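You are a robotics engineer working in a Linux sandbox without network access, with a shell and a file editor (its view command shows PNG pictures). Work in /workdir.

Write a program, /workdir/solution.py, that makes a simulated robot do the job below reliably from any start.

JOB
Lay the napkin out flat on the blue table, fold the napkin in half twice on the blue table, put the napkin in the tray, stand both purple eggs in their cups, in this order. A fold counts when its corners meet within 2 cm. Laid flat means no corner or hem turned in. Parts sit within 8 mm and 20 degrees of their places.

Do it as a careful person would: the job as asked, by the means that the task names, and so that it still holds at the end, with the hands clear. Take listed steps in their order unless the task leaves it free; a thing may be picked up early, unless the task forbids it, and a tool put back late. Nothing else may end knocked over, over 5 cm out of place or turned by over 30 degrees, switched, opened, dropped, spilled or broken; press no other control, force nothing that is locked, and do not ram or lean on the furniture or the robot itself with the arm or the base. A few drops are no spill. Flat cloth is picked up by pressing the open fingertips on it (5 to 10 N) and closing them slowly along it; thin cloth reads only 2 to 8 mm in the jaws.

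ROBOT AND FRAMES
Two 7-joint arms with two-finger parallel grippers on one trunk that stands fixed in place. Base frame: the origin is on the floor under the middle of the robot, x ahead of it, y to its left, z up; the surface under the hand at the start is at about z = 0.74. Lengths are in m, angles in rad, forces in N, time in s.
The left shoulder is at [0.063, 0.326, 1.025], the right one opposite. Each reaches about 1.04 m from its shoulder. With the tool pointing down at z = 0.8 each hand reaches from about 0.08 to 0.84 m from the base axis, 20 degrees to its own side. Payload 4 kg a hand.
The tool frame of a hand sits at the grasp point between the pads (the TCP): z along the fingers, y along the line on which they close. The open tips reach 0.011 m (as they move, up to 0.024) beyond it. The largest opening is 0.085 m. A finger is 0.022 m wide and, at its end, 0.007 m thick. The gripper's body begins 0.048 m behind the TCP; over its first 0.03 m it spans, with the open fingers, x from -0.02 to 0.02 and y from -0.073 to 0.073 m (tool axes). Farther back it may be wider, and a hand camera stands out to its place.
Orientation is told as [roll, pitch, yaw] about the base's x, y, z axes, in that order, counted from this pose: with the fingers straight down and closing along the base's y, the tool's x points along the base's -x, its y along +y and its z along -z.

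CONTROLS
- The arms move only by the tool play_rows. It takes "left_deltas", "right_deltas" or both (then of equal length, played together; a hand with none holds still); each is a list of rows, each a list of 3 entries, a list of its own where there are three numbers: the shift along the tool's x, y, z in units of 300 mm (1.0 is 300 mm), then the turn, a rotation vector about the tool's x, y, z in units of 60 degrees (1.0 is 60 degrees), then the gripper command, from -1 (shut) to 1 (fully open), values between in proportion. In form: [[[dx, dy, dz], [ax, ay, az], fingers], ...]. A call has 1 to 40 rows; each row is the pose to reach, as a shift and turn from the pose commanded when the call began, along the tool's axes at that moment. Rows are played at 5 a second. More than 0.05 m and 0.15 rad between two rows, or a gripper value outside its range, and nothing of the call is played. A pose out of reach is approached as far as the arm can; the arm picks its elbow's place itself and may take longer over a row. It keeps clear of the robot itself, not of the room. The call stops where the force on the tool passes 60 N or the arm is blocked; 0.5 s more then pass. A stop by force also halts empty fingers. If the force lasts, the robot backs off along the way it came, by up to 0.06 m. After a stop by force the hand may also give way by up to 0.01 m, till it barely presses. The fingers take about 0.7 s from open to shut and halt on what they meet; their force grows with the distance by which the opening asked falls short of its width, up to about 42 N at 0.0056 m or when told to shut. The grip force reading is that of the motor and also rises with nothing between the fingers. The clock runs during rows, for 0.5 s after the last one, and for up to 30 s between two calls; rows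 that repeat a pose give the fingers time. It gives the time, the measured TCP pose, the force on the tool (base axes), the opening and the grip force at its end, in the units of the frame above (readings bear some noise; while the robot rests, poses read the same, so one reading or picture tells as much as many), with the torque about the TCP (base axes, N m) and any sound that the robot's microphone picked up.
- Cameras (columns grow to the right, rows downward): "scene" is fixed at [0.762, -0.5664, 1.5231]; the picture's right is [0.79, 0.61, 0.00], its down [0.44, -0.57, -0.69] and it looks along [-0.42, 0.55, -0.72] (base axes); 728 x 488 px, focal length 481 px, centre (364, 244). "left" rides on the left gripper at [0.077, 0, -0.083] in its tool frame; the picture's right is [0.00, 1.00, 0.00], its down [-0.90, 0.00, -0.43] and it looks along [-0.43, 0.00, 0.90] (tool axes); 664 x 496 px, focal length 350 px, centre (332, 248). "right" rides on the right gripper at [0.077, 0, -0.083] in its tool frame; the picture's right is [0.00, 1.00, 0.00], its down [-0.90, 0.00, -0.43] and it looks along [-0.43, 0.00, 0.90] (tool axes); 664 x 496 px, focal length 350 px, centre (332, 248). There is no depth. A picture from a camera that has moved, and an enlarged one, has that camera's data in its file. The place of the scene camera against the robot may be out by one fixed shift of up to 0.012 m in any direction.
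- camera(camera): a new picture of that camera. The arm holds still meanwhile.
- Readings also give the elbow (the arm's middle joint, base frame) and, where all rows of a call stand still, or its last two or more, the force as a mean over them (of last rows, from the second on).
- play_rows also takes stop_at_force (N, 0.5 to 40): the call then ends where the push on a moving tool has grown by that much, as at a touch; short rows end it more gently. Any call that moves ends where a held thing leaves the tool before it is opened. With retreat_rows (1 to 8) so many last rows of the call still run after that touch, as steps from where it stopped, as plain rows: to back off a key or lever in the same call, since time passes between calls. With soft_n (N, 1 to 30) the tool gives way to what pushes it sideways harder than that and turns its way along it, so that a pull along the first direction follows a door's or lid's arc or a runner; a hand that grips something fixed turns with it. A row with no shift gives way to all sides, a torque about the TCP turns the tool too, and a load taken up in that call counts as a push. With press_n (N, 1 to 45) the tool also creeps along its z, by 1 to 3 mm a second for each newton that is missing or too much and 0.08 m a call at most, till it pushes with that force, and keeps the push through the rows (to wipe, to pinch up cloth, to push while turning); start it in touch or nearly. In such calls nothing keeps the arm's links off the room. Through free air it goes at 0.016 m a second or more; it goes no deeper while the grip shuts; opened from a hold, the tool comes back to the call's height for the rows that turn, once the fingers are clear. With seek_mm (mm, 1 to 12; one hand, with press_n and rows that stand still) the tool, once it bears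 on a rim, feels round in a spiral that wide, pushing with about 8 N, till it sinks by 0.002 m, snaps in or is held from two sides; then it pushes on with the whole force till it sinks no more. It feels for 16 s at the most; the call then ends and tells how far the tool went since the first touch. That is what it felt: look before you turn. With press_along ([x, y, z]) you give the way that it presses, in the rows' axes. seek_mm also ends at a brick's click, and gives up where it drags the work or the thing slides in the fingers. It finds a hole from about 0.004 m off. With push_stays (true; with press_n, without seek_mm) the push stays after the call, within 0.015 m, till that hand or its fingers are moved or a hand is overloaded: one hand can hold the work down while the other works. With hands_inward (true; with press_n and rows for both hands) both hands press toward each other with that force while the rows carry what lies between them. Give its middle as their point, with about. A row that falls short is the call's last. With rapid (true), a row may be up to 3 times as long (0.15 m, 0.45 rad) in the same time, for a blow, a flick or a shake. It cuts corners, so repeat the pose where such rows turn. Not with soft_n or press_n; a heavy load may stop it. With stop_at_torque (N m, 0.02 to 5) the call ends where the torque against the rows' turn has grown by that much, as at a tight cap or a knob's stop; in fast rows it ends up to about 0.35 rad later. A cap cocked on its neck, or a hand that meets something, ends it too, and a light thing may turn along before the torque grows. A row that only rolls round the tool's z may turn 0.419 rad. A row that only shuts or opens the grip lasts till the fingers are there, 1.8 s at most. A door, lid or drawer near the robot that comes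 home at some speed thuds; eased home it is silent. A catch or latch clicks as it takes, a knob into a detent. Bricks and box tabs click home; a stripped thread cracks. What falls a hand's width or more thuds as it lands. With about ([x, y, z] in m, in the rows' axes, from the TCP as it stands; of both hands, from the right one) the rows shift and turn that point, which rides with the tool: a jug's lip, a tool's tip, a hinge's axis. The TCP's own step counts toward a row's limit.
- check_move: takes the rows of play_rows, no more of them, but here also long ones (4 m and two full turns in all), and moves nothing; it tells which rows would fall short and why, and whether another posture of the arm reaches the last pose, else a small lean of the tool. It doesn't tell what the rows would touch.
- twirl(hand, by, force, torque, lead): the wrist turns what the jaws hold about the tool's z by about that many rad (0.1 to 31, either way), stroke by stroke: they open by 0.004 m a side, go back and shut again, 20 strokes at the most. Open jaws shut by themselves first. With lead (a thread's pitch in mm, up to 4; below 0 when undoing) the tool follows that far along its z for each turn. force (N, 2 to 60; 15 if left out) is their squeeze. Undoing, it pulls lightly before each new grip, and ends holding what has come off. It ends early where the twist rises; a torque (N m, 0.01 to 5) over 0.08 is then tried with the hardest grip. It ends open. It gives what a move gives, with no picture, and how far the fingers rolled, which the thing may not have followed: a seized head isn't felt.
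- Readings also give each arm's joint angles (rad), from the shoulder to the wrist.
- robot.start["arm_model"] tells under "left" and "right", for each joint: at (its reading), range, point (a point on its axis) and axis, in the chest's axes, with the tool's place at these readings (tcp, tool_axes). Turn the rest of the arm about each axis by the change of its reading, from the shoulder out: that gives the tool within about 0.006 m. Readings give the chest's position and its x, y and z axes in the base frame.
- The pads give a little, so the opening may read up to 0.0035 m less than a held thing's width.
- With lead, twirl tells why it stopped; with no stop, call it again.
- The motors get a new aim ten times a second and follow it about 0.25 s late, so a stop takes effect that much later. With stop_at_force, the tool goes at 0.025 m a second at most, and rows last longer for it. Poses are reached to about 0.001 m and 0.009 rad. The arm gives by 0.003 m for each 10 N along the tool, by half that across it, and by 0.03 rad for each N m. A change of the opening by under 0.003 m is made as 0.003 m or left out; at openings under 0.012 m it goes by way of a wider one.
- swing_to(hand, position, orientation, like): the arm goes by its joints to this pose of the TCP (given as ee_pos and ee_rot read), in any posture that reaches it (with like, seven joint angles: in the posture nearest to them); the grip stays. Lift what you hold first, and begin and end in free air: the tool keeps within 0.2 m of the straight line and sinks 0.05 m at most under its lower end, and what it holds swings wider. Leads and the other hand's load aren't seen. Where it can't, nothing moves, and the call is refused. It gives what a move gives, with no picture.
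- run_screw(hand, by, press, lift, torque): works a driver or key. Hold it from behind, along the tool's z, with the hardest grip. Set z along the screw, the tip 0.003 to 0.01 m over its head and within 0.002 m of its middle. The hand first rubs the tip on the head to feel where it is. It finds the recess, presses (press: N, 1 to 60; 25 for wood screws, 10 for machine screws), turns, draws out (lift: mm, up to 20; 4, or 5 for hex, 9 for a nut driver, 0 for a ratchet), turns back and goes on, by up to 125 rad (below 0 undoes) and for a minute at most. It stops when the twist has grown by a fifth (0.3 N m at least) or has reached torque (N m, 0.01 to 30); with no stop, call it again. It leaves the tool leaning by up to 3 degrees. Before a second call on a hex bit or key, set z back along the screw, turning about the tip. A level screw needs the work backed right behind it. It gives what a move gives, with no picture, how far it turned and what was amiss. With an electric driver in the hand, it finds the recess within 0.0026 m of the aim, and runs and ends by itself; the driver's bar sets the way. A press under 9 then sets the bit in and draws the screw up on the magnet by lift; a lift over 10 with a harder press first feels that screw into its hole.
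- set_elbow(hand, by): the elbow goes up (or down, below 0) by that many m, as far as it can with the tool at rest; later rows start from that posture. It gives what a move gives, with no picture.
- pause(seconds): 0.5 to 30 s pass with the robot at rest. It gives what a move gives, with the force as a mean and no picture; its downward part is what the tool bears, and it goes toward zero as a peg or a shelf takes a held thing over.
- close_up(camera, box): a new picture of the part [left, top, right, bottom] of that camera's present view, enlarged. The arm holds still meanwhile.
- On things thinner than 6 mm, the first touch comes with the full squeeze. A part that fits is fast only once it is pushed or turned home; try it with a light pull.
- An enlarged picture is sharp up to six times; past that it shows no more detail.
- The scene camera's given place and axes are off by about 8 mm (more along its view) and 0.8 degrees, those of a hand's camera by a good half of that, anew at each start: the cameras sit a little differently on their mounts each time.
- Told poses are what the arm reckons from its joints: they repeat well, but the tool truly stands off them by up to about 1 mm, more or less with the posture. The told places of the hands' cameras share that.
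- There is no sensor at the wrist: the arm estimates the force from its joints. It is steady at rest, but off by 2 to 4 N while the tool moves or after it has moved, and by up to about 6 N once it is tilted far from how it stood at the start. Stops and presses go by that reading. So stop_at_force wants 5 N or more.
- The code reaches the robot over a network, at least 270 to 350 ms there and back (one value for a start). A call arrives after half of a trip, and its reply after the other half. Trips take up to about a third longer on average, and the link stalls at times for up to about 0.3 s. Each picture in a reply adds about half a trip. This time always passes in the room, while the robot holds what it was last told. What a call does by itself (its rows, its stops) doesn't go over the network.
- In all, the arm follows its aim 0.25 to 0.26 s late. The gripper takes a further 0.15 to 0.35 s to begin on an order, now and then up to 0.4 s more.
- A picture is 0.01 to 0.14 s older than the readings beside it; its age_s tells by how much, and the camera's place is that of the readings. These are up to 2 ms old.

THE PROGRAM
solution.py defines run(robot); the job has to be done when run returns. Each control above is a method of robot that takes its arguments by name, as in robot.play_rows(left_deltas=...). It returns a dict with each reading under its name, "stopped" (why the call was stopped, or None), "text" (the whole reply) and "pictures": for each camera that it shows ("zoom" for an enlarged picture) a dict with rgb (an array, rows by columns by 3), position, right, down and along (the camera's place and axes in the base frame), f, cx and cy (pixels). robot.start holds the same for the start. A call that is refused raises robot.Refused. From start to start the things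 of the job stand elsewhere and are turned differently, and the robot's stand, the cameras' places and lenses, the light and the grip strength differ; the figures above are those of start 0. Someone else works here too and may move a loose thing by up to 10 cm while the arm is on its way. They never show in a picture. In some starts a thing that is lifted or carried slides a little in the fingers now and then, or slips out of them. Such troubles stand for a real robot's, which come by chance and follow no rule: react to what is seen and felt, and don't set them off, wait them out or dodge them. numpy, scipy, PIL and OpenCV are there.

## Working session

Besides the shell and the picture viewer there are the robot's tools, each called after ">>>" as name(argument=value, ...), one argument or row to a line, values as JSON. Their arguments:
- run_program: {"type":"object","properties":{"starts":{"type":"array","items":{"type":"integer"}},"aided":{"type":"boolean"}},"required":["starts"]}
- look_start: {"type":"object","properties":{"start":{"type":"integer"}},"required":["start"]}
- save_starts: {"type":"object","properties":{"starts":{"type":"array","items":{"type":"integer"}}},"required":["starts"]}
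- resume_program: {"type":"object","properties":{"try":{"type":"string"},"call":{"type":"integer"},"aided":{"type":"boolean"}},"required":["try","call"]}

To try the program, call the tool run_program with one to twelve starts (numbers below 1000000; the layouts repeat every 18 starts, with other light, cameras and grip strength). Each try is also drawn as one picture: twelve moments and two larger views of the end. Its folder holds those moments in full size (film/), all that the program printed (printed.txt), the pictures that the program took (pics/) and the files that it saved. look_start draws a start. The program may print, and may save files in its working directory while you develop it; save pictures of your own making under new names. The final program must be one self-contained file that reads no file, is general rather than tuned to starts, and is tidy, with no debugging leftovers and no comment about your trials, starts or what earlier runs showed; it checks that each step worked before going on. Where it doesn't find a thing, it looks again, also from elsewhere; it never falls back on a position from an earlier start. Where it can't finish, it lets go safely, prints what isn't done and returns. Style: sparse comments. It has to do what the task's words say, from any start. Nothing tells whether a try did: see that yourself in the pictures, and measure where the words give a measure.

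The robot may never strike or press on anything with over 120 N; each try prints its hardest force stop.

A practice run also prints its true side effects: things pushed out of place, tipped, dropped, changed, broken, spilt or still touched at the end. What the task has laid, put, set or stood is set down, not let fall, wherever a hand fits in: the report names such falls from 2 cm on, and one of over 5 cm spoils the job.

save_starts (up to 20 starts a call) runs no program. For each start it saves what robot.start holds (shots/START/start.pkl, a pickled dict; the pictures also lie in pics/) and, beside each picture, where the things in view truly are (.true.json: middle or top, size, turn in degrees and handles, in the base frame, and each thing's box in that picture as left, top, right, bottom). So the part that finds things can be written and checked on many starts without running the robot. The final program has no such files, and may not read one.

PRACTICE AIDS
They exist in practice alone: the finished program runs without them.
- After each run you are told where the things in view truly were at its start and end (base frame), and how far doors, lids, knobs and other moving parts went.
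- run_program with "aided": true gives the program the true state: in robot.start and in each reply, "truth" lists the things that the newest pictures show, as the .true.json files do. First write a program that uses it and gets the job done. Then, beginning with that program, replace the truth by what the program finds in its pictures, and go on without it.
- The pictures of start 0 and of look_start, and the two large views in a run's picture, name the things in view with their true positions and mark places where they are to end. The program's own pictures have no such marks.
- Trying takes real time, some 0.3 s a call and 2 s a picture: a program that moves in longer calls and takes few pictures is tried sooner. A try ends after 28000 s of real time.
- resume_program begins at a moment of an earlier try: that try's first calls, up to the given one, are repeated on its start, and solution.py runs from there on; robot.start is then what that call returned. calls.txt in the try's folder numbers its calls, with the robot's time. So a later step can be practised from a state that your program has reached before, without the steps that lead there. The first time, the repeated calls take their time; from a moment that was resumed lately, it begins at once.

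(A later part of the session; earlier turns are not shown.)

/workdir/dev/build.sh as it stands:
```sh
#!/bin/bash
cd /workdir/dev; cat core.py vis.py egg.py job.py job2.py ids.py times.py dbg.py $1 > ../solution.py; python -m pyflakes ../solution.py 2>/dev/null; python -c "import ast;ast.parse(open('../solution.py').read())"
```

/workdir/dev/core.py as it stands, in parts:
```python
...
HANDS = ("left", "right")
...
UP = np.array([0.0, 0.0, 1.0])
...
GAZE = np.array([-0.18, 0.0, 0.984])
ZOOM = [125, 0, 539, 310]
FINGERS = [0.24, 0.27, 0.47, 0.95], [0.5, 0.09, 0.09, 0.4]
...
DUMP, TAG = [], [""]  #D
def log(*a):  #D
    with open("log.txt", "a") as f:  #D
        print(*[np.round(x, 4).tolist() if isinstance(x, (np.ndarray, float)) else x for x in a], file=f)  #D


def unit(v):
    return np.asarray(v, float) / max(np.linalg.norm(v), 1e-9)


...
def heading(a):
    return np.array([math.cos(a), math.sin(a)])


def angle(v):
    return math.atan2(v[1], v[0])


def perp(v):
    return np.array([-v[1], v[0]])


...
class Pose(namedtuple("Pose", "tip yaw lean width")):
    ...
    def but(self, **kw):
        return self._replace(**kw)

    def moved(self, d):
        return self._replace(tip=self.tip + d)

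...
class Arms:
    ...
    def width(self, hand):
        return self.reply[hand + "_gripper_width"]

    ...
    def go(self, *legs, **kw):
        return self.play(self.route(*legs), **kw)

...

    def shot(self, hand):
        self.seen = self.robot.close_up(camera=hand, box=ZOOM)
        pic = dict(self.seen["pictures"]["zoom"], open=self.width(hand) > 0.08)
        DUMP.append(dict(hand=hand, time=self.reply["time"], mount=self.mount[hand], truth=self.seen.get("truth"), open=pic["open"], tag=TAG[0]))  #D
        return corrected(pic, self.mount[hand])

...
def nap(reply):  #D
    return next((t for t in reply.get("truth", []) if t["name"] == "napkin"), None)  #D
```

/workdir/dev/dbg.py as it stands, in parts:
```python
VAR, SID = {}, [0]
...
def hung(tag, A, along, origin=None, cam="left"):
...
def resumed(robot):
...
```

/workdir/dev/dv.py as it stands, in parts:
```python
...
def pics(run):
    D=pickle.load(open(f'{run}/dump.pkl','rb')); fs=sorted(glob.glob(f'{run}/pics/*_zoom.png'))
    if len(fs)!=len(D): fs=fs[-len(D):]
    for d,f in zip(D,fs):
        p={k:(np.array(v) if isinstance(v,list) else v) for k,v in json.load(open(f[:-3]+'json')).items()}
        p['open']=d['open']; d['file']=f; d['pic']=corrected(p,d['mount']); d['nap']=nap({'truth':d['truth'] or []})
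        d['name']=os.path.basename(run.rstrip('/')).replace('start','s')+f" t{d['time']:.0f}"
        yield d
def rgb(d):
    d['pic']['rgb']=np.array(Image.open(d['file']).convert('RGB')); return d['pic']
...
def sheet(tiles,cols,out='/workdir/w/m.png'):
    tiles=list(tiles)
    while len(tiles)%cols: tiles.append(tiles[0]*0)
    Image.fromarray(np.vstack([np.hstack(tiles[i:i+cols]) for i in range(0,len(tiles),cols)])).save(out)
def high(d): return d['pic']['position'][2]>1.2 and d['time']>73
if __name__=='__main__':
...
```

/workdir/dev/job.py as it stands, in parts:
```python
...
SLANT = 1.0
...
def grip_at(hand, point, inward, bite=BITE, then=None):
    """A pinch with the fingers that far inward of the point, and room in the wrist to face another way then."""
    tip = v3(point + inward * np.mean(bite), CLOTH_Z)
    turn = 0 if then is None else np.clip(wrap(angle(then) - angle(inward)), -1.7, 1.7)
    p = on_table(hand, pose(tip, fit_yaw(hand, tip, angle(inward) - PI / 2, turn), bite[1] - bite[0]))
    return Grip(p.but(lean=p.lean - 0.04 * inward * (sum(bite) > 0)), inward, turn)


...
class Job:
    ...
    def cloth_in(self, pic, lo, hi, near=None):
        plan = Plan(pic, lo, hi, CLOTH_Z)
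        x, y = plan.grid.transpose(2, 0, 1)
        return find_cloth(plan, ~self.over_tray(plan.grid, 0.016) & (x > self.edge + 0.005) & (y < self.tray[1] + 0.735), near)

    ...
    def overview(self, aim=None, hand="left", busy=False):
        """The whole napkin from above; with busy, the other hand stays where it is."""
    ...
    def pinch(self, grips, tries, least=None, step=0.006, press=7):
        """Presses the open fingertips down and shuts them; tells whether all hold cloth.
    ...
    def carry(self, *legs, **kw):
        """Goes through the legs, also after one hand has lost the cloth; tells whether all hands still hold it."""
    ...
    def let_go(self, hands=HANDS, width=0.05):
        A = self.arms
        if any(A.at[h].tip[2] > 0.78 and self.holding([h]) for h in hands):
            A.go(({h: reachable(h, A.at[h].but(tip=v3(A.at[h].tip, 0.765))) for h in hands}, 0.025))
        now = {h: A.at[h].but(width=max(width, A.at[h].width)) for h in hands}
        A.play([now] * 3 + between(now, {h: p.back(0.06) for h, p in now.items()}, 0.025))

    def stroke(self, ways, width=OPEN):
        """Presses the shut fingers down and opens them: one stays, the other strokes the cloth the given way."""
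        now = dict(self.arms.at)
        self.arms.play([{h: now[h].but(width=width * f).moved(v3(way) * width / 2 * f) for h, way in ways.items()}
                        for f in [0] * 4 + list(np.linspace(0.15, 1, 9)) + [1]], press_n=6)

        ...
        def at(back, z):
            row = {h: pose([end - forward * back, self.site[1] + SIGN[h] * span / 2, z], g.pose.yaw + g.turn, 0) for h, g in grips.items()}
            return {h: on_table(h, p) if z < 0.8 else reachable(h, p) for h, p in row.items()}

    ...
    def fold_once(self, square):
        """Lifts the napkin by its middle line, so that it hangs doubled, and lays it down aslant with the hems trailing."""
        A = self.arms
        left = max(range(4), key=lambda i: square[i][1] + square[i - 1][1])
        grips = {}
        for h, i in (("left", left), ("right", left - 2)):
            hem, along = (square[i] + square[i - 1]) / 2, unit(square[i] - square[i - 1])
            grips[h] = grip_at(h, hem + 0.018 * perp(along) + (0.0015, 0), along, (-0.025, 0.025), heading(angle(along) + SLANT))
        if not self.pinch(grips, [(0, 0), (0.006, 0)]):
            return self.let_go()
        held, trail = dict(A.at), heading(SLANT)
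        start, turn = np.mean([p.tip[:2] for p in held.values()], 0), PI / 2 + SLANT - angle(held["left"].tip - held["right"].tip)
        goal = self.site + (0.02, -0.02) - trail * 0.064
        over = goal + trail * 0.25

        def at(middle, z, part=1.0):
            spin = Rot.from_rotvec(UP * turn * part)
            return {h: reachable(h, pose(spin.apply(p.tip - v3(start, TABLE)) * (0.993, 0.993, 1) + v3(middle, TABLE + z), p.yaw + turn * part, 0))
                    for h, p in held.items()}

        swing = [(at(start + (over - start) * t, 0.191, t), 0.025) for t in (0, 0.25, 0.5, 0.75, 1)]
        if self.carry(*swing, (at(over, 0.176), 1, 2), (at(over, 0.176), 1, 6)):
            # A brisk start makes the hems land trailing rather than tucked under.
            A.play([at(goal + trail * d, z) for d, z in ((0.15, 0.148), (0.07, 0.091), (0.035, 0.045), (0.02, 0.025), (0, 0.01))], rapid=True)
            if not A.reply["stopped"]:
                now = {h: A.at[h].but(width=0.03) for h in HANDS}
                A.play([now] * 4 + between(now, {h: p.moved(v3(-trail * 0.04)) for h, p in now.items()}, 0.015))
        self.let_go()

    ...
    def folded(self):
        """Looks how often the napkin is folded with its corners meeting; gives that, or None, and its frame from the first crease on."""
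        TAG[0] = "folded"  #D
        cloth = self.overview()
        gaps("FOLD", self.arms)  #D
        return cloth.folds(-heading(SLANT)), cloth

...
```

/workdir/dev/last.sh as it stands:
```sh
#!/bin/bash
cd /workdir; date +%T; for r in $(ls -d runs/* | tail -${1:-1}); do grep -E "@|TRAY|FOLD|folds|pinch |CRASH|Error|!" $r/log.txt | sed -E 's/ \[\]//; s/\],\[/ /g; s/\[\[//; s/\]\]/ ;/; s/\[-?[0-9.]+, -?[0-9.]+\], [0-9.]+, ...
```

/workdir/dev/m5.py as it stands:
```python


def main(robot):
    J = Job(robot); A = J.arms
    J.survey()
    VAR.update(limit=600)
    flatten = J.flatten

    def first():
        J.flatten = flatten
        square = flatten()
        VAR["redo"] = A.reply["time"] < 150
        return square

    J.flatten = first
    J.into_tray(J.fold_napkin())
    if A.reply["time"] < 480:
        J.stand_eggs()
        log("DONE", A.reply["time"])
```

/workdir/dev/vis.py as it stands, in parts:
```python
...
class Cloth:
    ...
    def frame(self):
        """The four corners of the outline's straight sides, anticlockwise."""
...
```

>>> resume_program(
  try="057_start27",
  call=90,
  aided=true,
)

```text
start 27: the program ran to its end; ended at 289 s after 14 calls; force stops 0; side effects: none; picture: runs/060_start27/film.png
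truly, at the start (base frame, m): napkin middle [0.484, 0.236, 0.755], its own corners [[0.448, 0.221, 0.741], [0.393, 0.289, 0.745], [0.506, 0.329, 0.741], [0.594, 0.114, 0.741]], 32% lying open; blue table top [0.547, 0.398, 0.74], turned 90.0 degrees; breakfast tray top [0.402, -0.08, 0.745], turned -90.0 degrees; purple egg middle [0.264, -0.277, 0.761], turned 26.0 degrees; purple egg middle [0.595, -0.292, 0.761], turned 42.0 degrees; double egg cup middle [0.525, -0.08, 0.76], turned 90.0 degrees; tray middle [0.402, -0.08, 0.75], turned -90.0 degrees; green iced cake middle [0.367, 0.6, 0.752], turned -175.0 degrees; drying stand middle [0.437, -0.265, 0.747], turned -180.0 degrees; pink cake box right back ear middle [0.488, 0.692, 0.741], turned to 0.0 degrees (shut 90.0, open 0.0); pink cake box right lid wing middle [0.574, 0.702, 0.741], turned to 0.0 degrees (shut 90.0, open 0.0); pink cake box right side middle [0.4, 0.692, 0.741], turned to 0.0 degrees (shut 90.0, open 0.0); pink cake box right front ear middle [0.31, 0.692, 0.741], turned to -0.0 degrees (shut 90.0, open 0.0); pink cake box lid middle [0.572, 0.8, 0.741], turned to -0.0 degrees (shut 90.0, open 0.0); pink cake box back wall middle [0.489, 0.8, 0.741], turned to -0.0 degrees (shut 90.0, open 0.0); pink cake box lid flap middle [0.65, 0.8, 0.741], turned to 0.0 degrees (shut 90.0, open 0.0)
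truly, at the end (base frame, m): napkin middle [0.406, -0.079, 0.748], its own corners [[0.338, 0.012, 0.753], [0.33, 0.019, 0.746], [0.33, 0.017, 0.747], [0.333, 0.014, 0.751]], 25% lying open; blue table top [0.547, 0.398, 0.74], turned 90.0 degrees; breakfast tray top [0.402, -0.08, 0.745], turned -90.0 degrees; purple egg middle [0.264, -0.277, 0.761], turned 26.0 degrees; purple egg middle [0.595, -0.292, 0.761], turned 42.0 degrees; green iced cake middle [0.367, 0.6, 0.752], turned -175.0 degrees; pink cake box right side middle [0.4, 0.692, 0.741], turned to 0.0 degrees (shut 90.0, open 0.0); pink cake box right back ear middle [0.488, 0.692, 0.741], turned to 0.0 degrees (shut 90.0, open 0.0); pink cake box right front ear middle [0.31, 0.692, 0.741], turned to -0.0 degrees (shut 90.0, open 0.0); pink cake box middle [0.4, 0.8, 0.741], turned -90.0 degrees; pink cake box right lid wing middle [0.574, 0.702, 0.741], turned to 0.0 degrees (shut 90.0, open 0.0); pink cake box back wall middle [0.489, 0.8, 0.741], turned to -0.0 degrees (shut 90.0, open 0.0); pink cake box front wall middle [0.312, 0.8, 0.741], turned to -0.0 degrees (shut 90.0, open 0.0); pink cake box wall top middle [0.287, 0.8, 0.741], turned to -0.0 degrees (shut 90.0, open 0.0); pink cake box lid middle [0.572, 0.8, 0.741], turned to -0.0 degrees (shut 90.0, open 0.0); pink cake box inner wall middle [0.263, 0.8, 0.741], turned to 0.0 degrees (shut 90.0, open 0.0)
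truly, parts that move: pink cake box right back ear turns from 90 (shut) to 0 (open) degrees: 0 at the start, 0 to 0 on the way, 0 at the end; pink cake box right lid wing turns from 90 (shut) to 0 (open) degrees: 0 at the start, 0 to 0 on the way, 0 at the end; pink cake box right side turns from 90 (shut) to 0 (open) degrees: 0 at the start, 0 to 0 on the way, 0 at the end; pink cake box right front ear turns from 90 (shut) to 0 (open) degrees: -0 at the start, -0 to -0 on the way, -0 at the end; pink cake box lid turns from 90 (shut) to 0 (open) degrees: -0 at the start, -0 to -0 on the way, -0 at the end; pink cake box back wall turns from 90 (shut) to 0 (open) degrees: -0 at the start, -0 to -0 on the way, -0 at the end; pink cake box lid flap turns from 90 (shut) to 0 (open) degrees: 0 at the start, 0 to 0 on the way, 0 at the end; pink cake box front wall turns from 90 (shut) to 0 (open) degrees: -0 at the start, -0 to -0 on the way, -0 at the end
```

>>> resume_program(
  try="057_start18",
  call=90,
  aided=true,
)

```text
start 18: the program ran to its end; ended at 264 s after 14 calls; force stops 0; side effects: none; picture: runs/061_start18/film.png
truly, at the start (base frame, m): napkin middle [0.569, 0.157, 0.756], its own corners [[0.532, 0.148, 0.741], [0.465, 0.186, 0.754], [0.565, 0.277, 0.741], [0.7, 0.075, 0.741]], 31% lying open; blue table top [0.597, 0.298, 0.74], turned 90.0 degrees; breakfast tray top [0.452, -0.18, 0.745], turned -90.0 degrees; purple egg middle [0.382, -0.395, 0.775], turned 90.0 degrees; purple egg middle [0.45, -0.395, 0.775], turned 90.0 degrees; double egg cup middle [0.575, -0.18, 0.76], turned 90.0 degrees; tray middle [0.452, -0.18, 0.75], turned -90.0 degrees; drying stand middle [0.416, -0.395, 0.747],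 turned 180.0 degrees; green iced cake middle [0.417, 0.5, 0.752], turned -175.0 degrees
truly, at the end (base frame, m): napkin middle [0.447, -0.187, 0.748], its own corners [[0.37, -0.1, 0.754], [0.362, -0.1, 0.746], [0.359, -0.101, 0.746], [0.365, -0.103, 0.749]], 25% lying open; blue table top [0.597, 0.298, 0.74], turned 90.0 degrees; breakfast tray top [0.452, -0.18, 0.745], turned -90.0 degrees; purple egg middle [0.382, -0.395, 0.775], turned 90.0 degrees; purple egg middle [0.45, -0.395, 0.775], turned 90.0 degrees
```

```bash
cd /workdir; dev/last.sh 2
```

```text
20:11:24
  @start -1,-1,6 0,0,0 6,-1,1 2,1,5 ; 9
  pinch 266.7 [('right', 0.0023)]
  @t.pinched -3,-3,8 0,0,0 6,2,1 1,0,6 ; 12 [0.0023]
  @t.laid -11,-2,7 0,0,0 -1,1,1 -6,1,6 ; 13 [0.0023]
TRAY 287.2 gap 13 open 0.25 true off [4.0, 1.0] seen [3.0, -0.0]
  @end -11,-1,7 0,0,0 -1,1,1 -6,1,5 ; 13
  @start 5,-6,9 0,0,0 7,2,0 7,-2,3 ; 12
  pinch 241.9 [('right', 0.0019)]
  @t.pinched 3,-7,10 0,0,0 6,2,0 5,-2,4 ; 13 [0.0019]
  @t.laid -6,-5,9 0,0,0 1,3,0 -4,0,4 ; 14 [0.0019]
TRAY 262.3 gap 14 open 0.25 true off [-5.0, -7.0] seen [-2.0, -6.0]
  @end -6,-6,8 0,0,0 1,3,0 -4,0,3 ; 14
```

```bash
cd /workdir/dev; python - <<'EOF'
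s=open('core.py').read()
s=s.replace("def shot(self, hand):","def shot(self, hand, box=ZOOM):").replace("camera=hand, box=ZOOM)","camera=hand, box=box)")
s=s.replace("ZOOM = [125, 0, 539, 310]","ZOOM, WHOLE = [125, 0, 539, 310], [0, 0, 664, 496]")
open('core.py','w').write(s)
EOF
cat > e28.py <<'EOF'


def trial(J, span, press=7, sweep=0):
    A = J.arms
    square = J.overview().frame()
    left = max(range(4), key=lambda i: square[i][1] + square[i - 1][1])
    grips = {}
    for h, i in (("left", left), ("right", left - 2)):
        hem, along = (square[i] + square[i - 1]) / 2, unit(square[i] - square[i - 1])
        grips[h] = grip_at(h, hem + 0.018 * perp(along) + (0.0015, 0), along, (-span / 2, span / 2), heading(angle(along) + SLANT))

    def asym(tag):
        out = []
        for h in HANDS:
            TAG[0] = tag
            A.shot(h, WHOLE)
            c = np.array(nap(A.seen)["own_corners"])[:, :2] - A.at[h].tip[:2]
            c = c[np.argsort(abs(c[:, 1]))[:2]]
            out.append(sorted(np.rint(c[:, 0] * 1000).astype(int).tolist()))
        log("  @" + tag, span, out, [A.width(h) for h in HANDS])

    J.pinch(grips, [(0, sweep)], press=press)
    asym("pinched")
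    low = dict(A.at)
    J.carry(({h: p.moved(0.06 * UP) for h, p in low.items()}, 0.02), ({h: p.moved(0.06 * UP) for h, p in low.items()}, 1, 2))
    asym("raised")
    A.go(({h: p.moved(0.003 * UP) for h, p in low.items()}, 0.015))
    J.stroke({h: np.zeros(2) for h in HANDS})
    J.let_go()


def main(robot):
    J, A = resumed(robot)
    for span in SPANS:
        trial(J, span)
    J.overview()


SPANS = 0.05, 0.034
EOF
./build.sh e28.py
```

```text
(no output)
```

>>> resume_program(
  try="057_start24",
  call=143,
  aided=true,
)

```text
start 24: the program ran to its end; ended at 480 s after 26 calls; force stops 0; side effects: none; picture: runs/062_start24/film.png
truly, at the start (base frame, m): napkin middle [0.6, 0.177, 0.758], its own corners [[0.583, 0.143, 0.74], [0.505, 0.174, 0.763], [0.535, 0.305, 0.741], [0.743, 0.147, 0.741]], 31% lying open; blue table top [0.647, 0.248, 0.74], turned 90.0 degrees; breakfast tray top [0.502, -0.23, 0.745], turned -90.0 degrees; purple egg middle [0.56, -0.408, 0.775], turned 86.0 degrees; purple egg middle [0.426, -0.396, 0.761], turned 177.0 degrees; tray middle [0.502, -0.23, 0.75], turned -90.0 degrees; double egg cup middle [0.625, -0.23, 0.76], turned 90.0 degrees; green iced cake middle [0.467, 0.45, 0.752], turned -175.0 degrees; drying stand middle [0.594, -0.41, 0.747], turned 176.0 degrees; pink cake box right side middle [0.5, 0.542, 0.741], turned to 0.0 degrees (shut 90.0, open 0.0); pink cake box right front ear middle [0.41, 0.542, 0.741], turned to -0.0 degrees (shut 90.0, open 0.0); pink cake box right back ear middle [0.588, 0.542, 0.741], turned to 0.0 degrees (shut 90.0, open 0.0)
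truly, at the end (base frame, m): napkin middle [0.55, 0.137, 0.743], its own corners [[0.692, -0.039, 0.741], [0.688, 0.314, 0.75], [0.415, 0.318, 0.743], [0.413, -0.03, 0.742]], 78% lying open; blue table top [0.647, 0.248, 0.74], turned 90.0 degrees; breakfast tray top [0.502, -0.23, 0.745], turned -90.0 degrees; purple egg middle [0.56, -0.408, 0.775], turned 86.0 degrees; purple egg middle [0.426, -0.396, 0.761], turned 177.0 degrees; tray middle [0.502, -0.23, 0.75], turned -90.0 degrees; double egg cup middle [0.625, -0.23, 0.76], turned 90.0 degrees; drying stand middle [0.594, -0.41, 0.747], turned 176.0 degrees
truly, parts that move: pink cake box right side turns from 90 (shut) to 0 (open) degrees: 0 at the start, 0 to 0 on the way, 0 at the end; pink cake box right front ear turns from 90 (shut) to 0 (open) degrees: -0 at the start, -0 to -0 on the way, -0 at the end; pink cake box right back ear turns from 90 (shut) to 0 (open) degrees: 0 at the start, 0 to 0 on the way, 0 at the end; pink cake box right lid wing turns from 90 (shut) to 0 (open) degrees: 0 at the start, 0 to 0 on the way, 0 at the end; pink cake box back wall turns from 90 (shut) to 0 (open) degrees: -0 at the start, -0 to -0 on the way, -0 at the end; pink cake box front wall turns from 90 (shut) to 0 (open) degrees: -0 at the start, -0 to -0 on the way, -0 at the end; pink cake box wall top turns from 90 (shut) to 0 (open) degrees: -0 at the start, -0 to -0 on the way, -0 at the end; pink cake box lid turns from 90 (shut) to 0 (open) degrees: -0 at the start, -0 to -0 on the way, -0 at the end
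```

```bash
cd /workdir; dev/last.sh 1; grep overview runs/062*/log.txt | cut -c1-90; cat > dev/t16.py <<'EOF'
import sys; sys.path.insert(0,'/workdir/dev')
from dv import *
T=[]
for r in sys.argv[3:]:
    for d in pics(r):
        if d['tag'] in sys.argv[2].split(',') and d['pic']['position'][2]<1.2:
            im=cv2.resize(rgb(d)['rgb'],(300,224),interpolation=cv2.INTER_AREA).copy(); cv2.putText(im,d['name']+d['tag']+d['hand'][0],(2,11),0,0.4,(255,255,255),1); T.append(im)
sheet(T,int(sys.argv[1]))
EOF
python dev/t16.py 4 pinched,raised runs/062*
```

```text
20:36:15
  pinch 419.7 [('left', 0.0019), ('right', 0.0019)]
  @pinched 0.05 -160, 157], [-156, 159 ; [0.0019, 0.0019]
  @raised 0.05 -138, 141], [-136, 139 ; [0.0019, 0.0019]
  pinch 461.2 [('left', 0.0019), ('right', 0.0019)]
  @pinched 0.034 -154, 146], [-145, 145 ; [0.0019, 0.0019]
  @raised 0.034 -150, 121], [-135, 138 ; [0.0019, 0.0019]
overview 408.2 0.99 top 0.752 [349, 357, 352, 348] z [3, 10, 3, 1] area 1.006  c0k2:0.96(3
overview 437.1 0.83 top 0.767 [290, 356, 298, 351] z [1, 10, 2, 1] area 0.852  c2k0:0.96(0
overview 479.2 0.78 top 0.766 [279, 353, 273, 348] z [1, 10, 3, 2] area 0.796  c1k1:0.97(3
```

View /workdir/w/m.png

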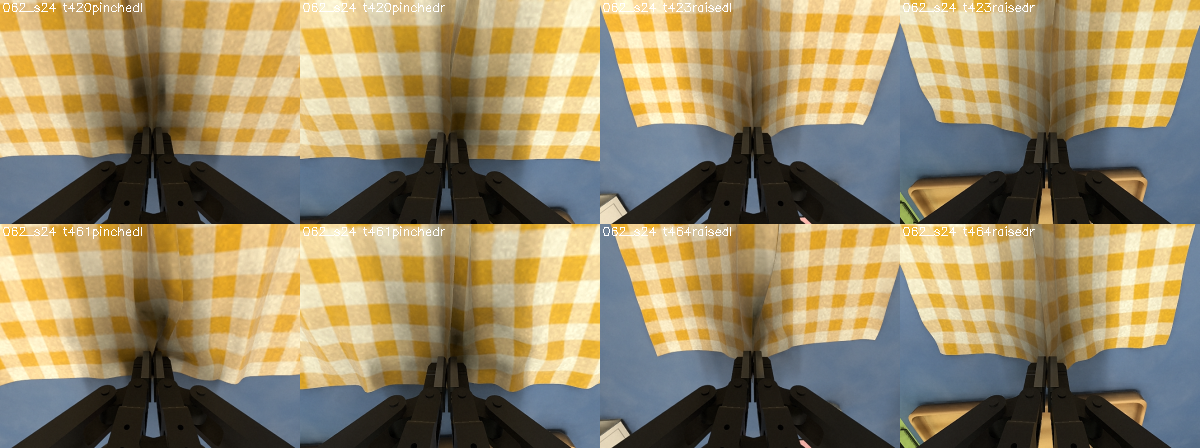

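```bash
cd /workdir/dev; python - <<'EOF'
s=open('job.py').read()
s=s.replace("""            # A brisk start makes""","""            VAR.get("film") and hung("hung", A, trail)  #D
            # A brisk start makes""")
s=s.replace("""            if not A.reply["stopped"]:
                now = {h: A.at[h].but(width=0.03) for h in HANDS}
""","""            if not A.reply["stopped"]:
                VAR.get("film") and hung("landed", A, trail)  #D
                now = {h: A.at[h].but(width=0.03) for h in HANDS}
""")
s=s.replace("""        held, trail = dict(A.at), heading(SLANT)
""","""        held, trail = dict(A.at), heading(SLANT)
        VAR.get("film") and hung("pinched", A, np.array([1.0, 0]))  #D
""")
open('job.py','w').write(s)
EOF
cat > e29.py <<'EOF'


def main(robot):
    J, A = resumed(robot)
    VAR["film"] = 1
    aim = np.array(J.site)
    J.fold_once(J.cloth_in(A.shot("left"), aim - 0.35, aim + 0.35).frame())
    hung("free", A, heading(SLANT))
    J.folded()
EOF
./build.sh e29.py
```

```text
(no output)
```

>>> resume_program(
  try="057_start24",
  call=143,
  aided=true,
)

```text
start 24: the program ran to its end; ended at 443 s after 14 calls; force stops 0; side effects: none; picture: runs/063_start24/film.png
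truly, at the start (base frame, m): napkin middle [0.6, 0.177, 0.758], its own corners [[0.583, 0.143, 0.74], [0.505, 0.174, 0.763], [0.535, 0.305, 0.741], [0.743, 0.147, 0.741]], 31% lying open; blue table top [0.647, 0.248, 0.74], turned 90.0 degrees; breakfast tray top [0.502, -0.23, 0.745], turned -90.0 degrees; purple egg middle [0.56, -0.408, 0.775], turned 86.0 degrees; purple egg middle [0.426, -0.396, 0.761], turned 177.0 degrees; tray middle [0.502, -0.23, 0.75], turned -90.0 degrees; double egg cup middle [0.625, -0.23, 0.76], turned 90.0 degrees; green iced cake middle [0.467, 0.45, 0.752], turned -175.0 degrees; drying stand middle [0.594, -0.41, 0.747], turned 176.0 degrees; pink cake box right side middle [0.5, 0.542, 0.741], turned to 0.0 degrees (shut 90.0, open 0.0); pink cake box right front ear middle [0.41, 0.542, 0.741], turned to -0.0 degrees (shut 90.0, open 0.0); pink cake box right back ear middle [0.588, 0.542, 0.741], turned to 0.0 degrees (shut 90.0, open 0.0)
truly, at the end (base frame, m): napkin middle [0.547, 0.14, 0.742], its own corners [[0.744, 0.118, 0.747], [0.44, 0.306, 0.751], [0.433, 0.301, 0.742], [0.738, 0.118, 0.745]], 51% lying open; blue table top [0.647, 0.248, 0.74], turned 90.0 degrees; breakfast tray top [0.502, -0.23, 0.745], turned -90.0 degrees; purple egg middle [0.56, -0.408, 0.775], turned 86.0 degrees; purple egg middle [0.426, -0.396, 0.761], turned 177.0 degrees; tray middle [0.502, -0.23, 0.75], turned -90.0 degrees; double egg cup middle [0.625, -0.23, 0.76], turned 90.0 degrees; drying stand middle [0.594, -0.41, 0.747], turned 176.0 degrees
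truly, parts that move: pink cake box right side turns from 90 (shut) to 0 (open) degrees: 0 at the start, 0 to 0 on the way, 0 at the end; pink cake box right front ear turns from 90 (shut) to 0 (open) degrees: -0 at the start, -0 to -0 on the way, -0 at the end; pink cake box right back ear turns from 90 (shut) to 0 (open) degrees: 0 at the start, 0 to 0 on the way, 0 at the end; pink cake box back wall turns from 90 (shut) to 0 (open) degrees: -0 at the start, -0 to -0 on the way, -0 at the end; pink cake box lid turns from 90 (shut) to 0 (open) degrees: -0 at the start, -0 to -0 on the way, -0 at the end; pink cake box front wall turns from 90 (shut) to 0 (open) degrees: -0 at the start, -0 to -0 on the way, -0 at the end; pink cake box wall top turns from 90 (shut) to 0 (open) degrees: -0 at the start, -0 to -0 on the way, -0 at the end; pink cake box inner wall turns from 90 (shut) to 0 (open) degrees: 0 at the start, 0 to 0 on the way, 0 at the end
```

```bash
cd /workdir; dev/last.sh 1; python dev/dv.py 3 0.44 400 "tag=='folded' and t in (439.2,684.5) or d['name'][:3]=='063' and tag=='folded'" runs/057_start24 runs/063*
```

```text
20:41:25
  pinch 418.7 [('left', 0.0019), ('right', 0.0019)]
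  @pinched 146,-186,2 168,171,9 -147,194,2 -170,-159,1 ; [0.0019, 0.0019]
  @hung 16,-180,19 10,177,14 -11,181,15 0,-173,17 ; [0.0019, 0.0019]
  @landed 164,-174,7 158,184,11 150,187,2 160,-169,6 ; [0.0019, 0.0019]
  @free 204,-174,7 198,184,11 190,187,2 200,-169,5 ;
FOLD 442.6 open 0.51 gap [6, 12]
  folds 1 [177.0, 180.0, 181.0, 178.0] [4, 2]
```

View /workdir/w/m.png

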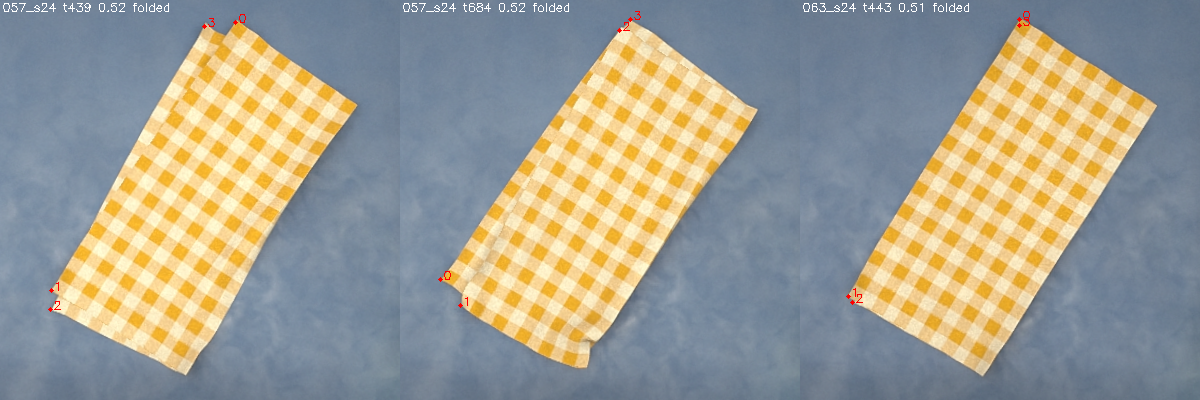

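```bash
cd /workdir/dev; python - <<'EOF'
s=open('job.py').read()
s=s.replace("""along, (-0.025, 0.025), heading(angle(along) + SLANT))
        if not self.pinch(grips, [(0, 0), (0.006, 0)]):""","""along, (-span / 2, span / 2), heading(angle(along) + SLANT))
        if not self.pinch(grips, [(0, 0), (0.006, 0)], step=VAR.get("step", 0.006), press=VAR.get("press", 7)):""")
s=s.replace("""        grips = {}
        for h, i in (("left", left)""","""        grips, span = {}, VAR.get("span", 0.05)
        for h, i in (("left", left)""")
open('job.py','w').write(s)
EOF
sed -i 's/VAR\["film"\] = 1/VAR.update(film=1, span=0.025, press=10, step=0.003)/' e29.py; ./build.sh e29.py
```

```text
(no output)
```

>>> resume_program(
  try="057_start24",
  call=143,
  aided=true,
)

```text
start 24: the program ran to its end; ended at 457 s after 17 calls; force stops 0; side effects: none; picture: runs/064_start24/film.png
truly, at the start (base frame, m): napkin middle [0.6, 0.177, 0.758], its own corners [[0.583, 0.143, 0.74], [0.505, 0.174, 0.763], [0.535, 0.305, 0.741], [0.743, 0.147, 0.741]], 31% lying open; blue table top [0.647, 0.248, 0.74], turned 90.0 degrees; breakfast tray top [0.502, -0.23, 0.745], turned -90.0 degrees; purple egg middle [0.56, -0.408, 0.775], turned 86.0 degrees; purple egg middle [0.426, -0.396, 0.761], turned 177.0 degrees; tray middle [0.502, -0.23, 0.75], turned -90.0 degrees; double egg cup middle [0.625, -0.23, 0.76], turned 90.0 degrees; green iced cake middle [0.467, 0.45, 0.752], turned -175.0 degrees; drying stand middle [0.594, -0.41, 0.747], turned 176.0 degrees; pink cake box right side middle [0.5, 0.542, 0.741], turned to 0.0 degrees (shut 90.0, open 0.0); pink cake box right front ear middle [0.41, 0.542, 0.741], turned to -0.0 degrees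 (shut 90.0, open 0.0); pink cake box right back ear middle [0.588, 0.542, 0.741], turned to 0.0 degrees (shut 90.0, open 0.0)
truly, at the end (base frame, m): napkin middle [0.557, 0.139, 0.741], its own corners [[0.749, 0.106, 0.749], [0.453, 0.306, 0.75], [0.451, 0.307, 0.743], [0.745, 0.108, 0.748]], 50% lying open; blue table top [0.647, 0.248, 0.74], turned 90.0 degrees; breakfast tray top [0.502, -0.23, 0.745], turned -90.0 degrees; purple egg middle [0.56, -0.408, 0.775], turned 86.0 degrees; purple egg middle [0.426, -0.396, 0.761], turned 177.0 degrees; tray middle [0.502, -0.23, 0.75], turned -90.0 degrees; double egg cup middle [0.625, -0.23, 0.76], turned 90.0 degrees; drying stand middle [0.594, -0.41, 0.747], turned 176.0 degrees
truly, parts that move: pink cake box right side turns from 90 (shut) to 0 (open) degrees: 0 at the start, 0 to 0 on the way, 0 at the end; pink cake box right front ear turns from 90 (shut) to 0 (open) degrees: -0 at the start, -0 to -0 on the way, -0 at the end; pink cake box right back ear turns from 90 (shut) to 0 (open) degrees: 0 at the start, 0 to 0 on the way, 0 at the end; pink cake box back wall turns from 90 (shut) to 0 (open) degrees: -0 at the start, -0 to -0 on the way, -0 at the end; pink cake box lid turns from 90 (shut) to 0 (open) degrees: -0 at the start, -0 to -0 on the way, -0 at the end; pink cake box front wall turns from 90 (shut) to 0 (open) degrees: -0 at the start, -0 to -0 on the way, -0 at the end; pink cake box wall top turns from 90 (shut) to 0 (open) degrees: -0 at the start, -0 to -0 on the way, -0 at the end; pink cake box inner wall turns from 90 (shut) to 0 (open) degrees: 0 at the start, 0 to 0 on the way, 0 at the end
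```

```bash
cd /workdir; dev/last.sh 1
```

```text
20:46:39
  pinch 421.7 [('left', 0.0017), ('right', 0.0)]
  pinch 432.5 [('right', 0.0017)]
  @pinched 149,-188,3 172,170,9 -145,195,2 -166,-158,1 ; [0.0017, 0.0017]
  @hung 15,-186,10 11,169,1 -12,171,1 -6,-175,7 ; [0.0017, 0.0017]
  @landed 156,-184,10 164,174,10 164,175,3 155,-180,9 ; [0.0017, 0.0017]
  @free 196,-184,9 205,173,10 204,175,3 196,-180,8 ;
FOLD 456.1 open 0.5 gap [5, 7]
  folds 1 [175.0, 174.0, 181.0, 178.0] [5, 2]
```

```bash
cd /workdir/dev; wc -l core.py vis.py egg.py job.py job2.py ids.py times.py dbg.py m5.py; cat core.py
```

```text
  266 core.py
  295 vis.py
   64 egg.py
  473 job.py
  172 job2.py
   16 ids.py
    1 times.py
   99 dbg.py
   19 m5.py
 1405 total
import itertools
import math
from collections import namedtuple

import cv2
import numpy as np
from scipy import ndimage, optimize
from scipy.spatial.transform import Rotation as Rot

PI = math.pi
HANDS = ("left", "right")
TABLE = 0.74
TIP = 0.024
OPEN = 0.085
SHOULDER = {"left": np.array([0.06, 0.33, 1.025]), "right": np.array([0.06, -0.33, 1.025])}
WRIST = 0.335
NEAR, REACH = 0.33, 0.705
UPPER_ARM, FOREARM = 0.42, 0.314
YAWS = {"left": (0.3, 5.4), "right": (0.9, 6.0)}
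POSTURE = {"left": [0.0, 0.45, -0.5, 1.45, 0.2, 1.35, -0.4], "right": [-0.1, 0.45, -0.5, 1.45, 0.2, 1.35, -0.4]}
FLIP = np.diag([-1.0, 1.0, -1.0])
UP = np.array([0.0, 0.0, 1.0])
EYE = np.array([0.077, 0.0, -0.083 - TIP])
GAZE = np.array([-0.18, 0.0, 0.984])
ZOOM, WHOLE = [125, 0, 539, 310], [0, 0, 664, 496]
FINGERS = [0.24, 0.27, 0.47, 0.95], [0.5, 0.09, 0.09, 0.4]
SIDE = 0.354
CHECK = SIDE / 24
TRAY = (0.33, 0.25)
TRAY_FLOOR, RIM = 0.745, 0.76
CUP_TOP, CUP_R, CUP_GAP = 0.775, 0.0225, 0.068
EGG_R, EGG_L, EGG_POINT = 0.0212, 0.0276, 0.0022
SEAT = 0.7905
WAYS = np.array([[math.cos(a), math.sin(a)] for a in np.arange(32) * PI / 16])


DUMP, TAG = [], [""]  #D
def log(*a):  #D
    with open("log.txt", "a") as f:  #D
        print(*[np.round(x, 4).tolist() if isinstance(x, (np.ndarray, float)) else x for x in a], file=f)  #D


def unit(v):
    return np.asarray(v, float) / max(np.linalg.norm(v), 1e-9)


def dist(a, b):
    return float(np.linalg.norm(np.asarray(a) - b))


def v3(xy, z=0.0):
    return np.array([xy[0], xy[1], z], float)


def heading(a):
    return np.array([math.cos(a), math.sin(a)])


def angle(v):
    return math.atan2(v[1], v[0])


def perp(v):
    return np.array([-v[1], v[0]])


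def cross(a, b):
    return a[..., 0] * b[..., 1] - a[..., 1] * b[..., 0]


def wrap(a, period=2 * PI):
    return (a + period / 2) % period - period / 2


class Pose(namedtuple("Pose", "tip yaw lean width")):
    """Place of the shut fingertips, unwrapped yaw, lean (toward the wrist, in rad) and opening."""

    @property
    def rot(self):
        return Rot.from_rotvec(v3(perp(self.lean))).as_matrix() @ Rot.from_rotvec(UP * self.yaw).as_matrix() @ FLIP

    @property
    def tcp(self):
        return self.tip - TIP * self.rot[:, 2]

    @property
    def wrist(self):
        return self.tip - WRIST * self.rot[:, 2]

    def but(self, **kw):
        return self._replace(**kw)

    def moved(self, d):
        return self._replace(tip=self.tip + d)

    def back(self, d):
        return self.moved(-d * self.rot[:, 2])


def pose(tip, yaw, width, lean=(0, 0)):
    return Pose(np.array(tip, float), float(yaw), np.array(lean, float), float(width))


def pose_of(tip, rot, width):
    R = rot @ FLIP
    lean = unit(R[:2, 2]) * math.acos(min(R[2, 2], 1))
    return pose(tip, angle((Rot.from_rotvec(-v3(perp(lean))).as_matrix() @ R)[:, 0]), width, lean)


def fit_yaw(hand, tip, yaw, turn=0.0, period=PI):
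    """Of the equal yaws, the one that leaves the wrist most room for the turn to come."""
    mid = angle(np.asarray(tip)[:2] - SHOULDER[hand][:2]) + sum(YAWS[hand]) / 2 - turn / 2
    return mid + wrap(yaw - mid, period)


def in_reach(hand, p, way=None):
    """The pose, leaned toward the shoulder (or along a given way) as far as the reach demands."""
    to = unit((SHOULDER[hand] - p.tip)[:2])
    way = to if way is None else way * np.sign(way @ to)
    for a in np.arange(0, 1.2, 0.01):
        q = p.but(lean=p.lean + a * way)
        if dist(q.wrist, SHOULDER[hand]) < REACH:
            return q
    return None


def reachable(hand, p):
    return in_reach(hand, p) or p


def grounded(p):
    """The pose shifted so that the low edge of the leaning fingertips meets the aim."""
    tilt = np.linalg.norm(p.lean)
    return p.moved(v3(-0.008 * unit(p.lean) * min(1, tilt / 0.15), 0.011 * math.sin(tilt)))


def aimed(hand, target, far, yaw=None, lean=(0, 0)):
    """A pose that has the target in the clear part of the hand's picture, that far from the camera."""
    to, a = unit((SHOULDER[hand] - target)[:2]), 0
    for _ in range(50):
        p = pose(target, fit_yaw(hand, target, PI, 0, 2 * PI) if yaw is None else yaw, OPEN, lean + a * to)
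        p = p.moved(-p.rot @ (EYE + far * GAZE))
        reach = dist(p.wrist, SHOULDER[hand])
        if NEAR < reach < REACH:
            break
        a += 0.02 * np.sign(reach - 0.5)
    return p


def between(a, b, step=0.045, rows=1):
    """Rows from the poses a to the poses b, each a dict by hand."""
    need = max(max((dist(a[h].tip, b[h].tip) + TIP * dist(a[h].lean, b[h].lean)) / step,
                   math.hypot(a[h].yaw - b[h].yaw, dist(a[h].lean, b[h].lean)) / 0.13) for h in b)
    n = max(rows, math.ceil(need))
    return [{h: Pose(*(u + (v - u) * k / n for u, v in zip(a[h], b[h]))) for h in b} for k in range(1, n + 1)]


class Arms:
    def __init__(self, robot):
        self.robot, self.reply = robot, robot.start
        if "left_ee_pos" not in self.reply:  #D
            self.reply = robot.pause(seconds=0.5)  #D
        self.at, self.mount = {}, {h: np.zeros(6) for h in HANDS}
        for h in HANDS:
            w = self.width(h)
            j7 = self.reply[h + "_joint angles"][6]
            self.at[h] = pose([0, 0, 0], PI - j7 if h == "left" else PI + j7, 0 if w < 0.012 else min(w, OPEN))
            self.at[h] = self.measured(h)

    def width(self, hand):
        return self.reply[hand + "_gripper_width"]

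    def force(self, hand):
        return np.array(self.reply.get(hand + "_mean force", self.reply[hand + "_wrist_force"]))

    def measured(self, hand):
        old, rot = self.at[hand], Rot.from_euler("xyz", self.reply[hand + "_ee_rot"]).as_matrix() @ FLIP
        p = pose_of(self.reply[hand + "_ee_pos"] + TIP * rot[:, 2], rot, old.width)
        return p.but(yaw=old.yaw + wrap(p.yaw - old.yaw))

    def deltas(self, rows):
        out = {}
        for h in rows[0]:
            R, p = self.at[h].rot, self.at[h].tcp
            out[h + "_deltas"] = [[(R.T @ (r[h].tcp - p) / 0.3).tolist(),
                                   (Rot.from_matrix(R.T @ r[h].rot).as_rotvec() / (PI / 3)).tolist(),
                                   float(np.clip(2 * r[h].width / OPEN - 1, -1, 1))] for r in rows]
        return out

    def play(self, rows, **kw):
        """Plays the rows; tells whether the hands arrived."""
        while rows:
            n = next((i for i, r in enumerate(rows[:40]) if any(abs(r[h].yaw - self.at[h].yaw) > 2.2 for h in r)), 40)
            part, rows = rows[:n], rows[n:]
            self.reply = self.robot.play_rows(**self.deltas(part), **kw)
            for ln in self.reply["text"].split("\n"):  #D
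                if not ln.startswith(("time", "left_", "right_", "chest", "left joints", "right joints", "stops so far")):  #D
                    log("   !", self.reply["time"], ln[:200])  #D
            short = bool(self.reply["stopped"]) or "out of reach" in self.reply["text"]
            for h, p in part[-1].items():
                self.at[h] = p
                real = self.measured(h)
                if short or "press_n" in kw or dist(real.tip, p.tip) > 0.008:
                    self.at[h] = real
            if self.reply["stopped"] or any(dist(self.at[h].tip, p.tip) > 0.015 for h, p in part[-1].items()) and short:
                return False
            if rows:
                rows = between(self.at, rows[0]) + rows[1:]
        return True

    def route(self, *legs):
        """Rows through the legs, each a dict of poses by hand, or that with a step and a least number of rows."""
        rows, now = [], self.at
        for leg in legs:
            goal, *pace = leg if isinstance(leg, tuple) else (leg,)
            rows += between(now, goal, *pace)
            now = goal
        return rows

    def go(self, *legs, **kw):
        return self.play(self.route(*legs), **kw)

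    def way_to(self, goals, height):
        """Legs up, across and down to the goals."""
        up = {h: reachable(h, self.at[h].but(tip=v3(self.at[h].tip, max(self.at[h].tip[2], height)))) for h in goals}
        over = {h: reachable(h, p.but(tip=v3(p.tip, max(p.tip[2], height)))) for h, p in goals.items()}
        return [leg for leg, end in ((up, self.at), (over, goals)) if any(dist(leg[h].tip, end[h].tip) > 1e-6 for h in goals)] + [goals]

    def travel(self, goals, *then, height=0.85):
        return self.go(*self.way_to(goals, height), *then)

    def can(self, *legs):
        rows = self.route(*legs)
        text = self.robot.check_move(**self.deltas(rows[::-math.ceil(len(rows) / 40)][::-1]))["text"]
        log("  can", text[:200])  #D
        return "every row is in reach" in text

    def shot(self, hand, box=ZOOM):
        self.seen = self.robot.close_up(camera=hand, box=box)
        pic = dict(self.seen["pictures"]["zoom"], open=self.width(hand) > 0.08)
        DUMP.append(dict(hand=hand, time=self.reply["time"], mount=self.mount[hand], truth=self.seen.get("truth"), open=pic["open"], tag=TAG[0]))  #D
        return corrected(pic, self.mount[hand])

    def straighten(self, hand):
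        """Brings an arm that has wandered into an odd posture back into the usual one."""
        joints = self.reply[hand + "_joint angles"]
        log("  joints", hand, joints, self.reply[hand + "_elbow"])  #D
        if joints[5] < 0 or not -0.5 < joints[1] < 1.1 or abs(joints[2]) > 1.8 or abs(joints[4]) > 1.5:
            p = self.at[hand]
            self.travel({hand: pose([0.45, p.tip[1], 1.02], fit_yaw(hand, [0.45, p.tip[1]], PI, 0, 2 * PI), OPEN)}, height=0.95)
            self.swing(hand, self.at[hand])

    def swing(self, hand, p):
        rpy = Rot.from_matrix(p.rot @ FLIP).as_euler("xyz")
        try:
            self.reply = self.robot.swing_to(hand=hand, position=p.tcp.tolist(), orientation=rpy.tolist(), like=POSTURE[hand])
        except self.robot.Refused as e:
            log("refused", hand, str(e))  #D
            return self.go({hand: p})
        self.at[hand] = p.but(width=self.at[hand].width)
        self.at[hand] = self.measured(hand)
        log("swing", hand, self.reply["time"], self.reply[hand + "_joint angles"], self.reply["stopped"])  #D


def nap(reply):  #D
    return next((t for t in reply.get("truth", []) if t["name"] == "napkin"), None)  #D
```

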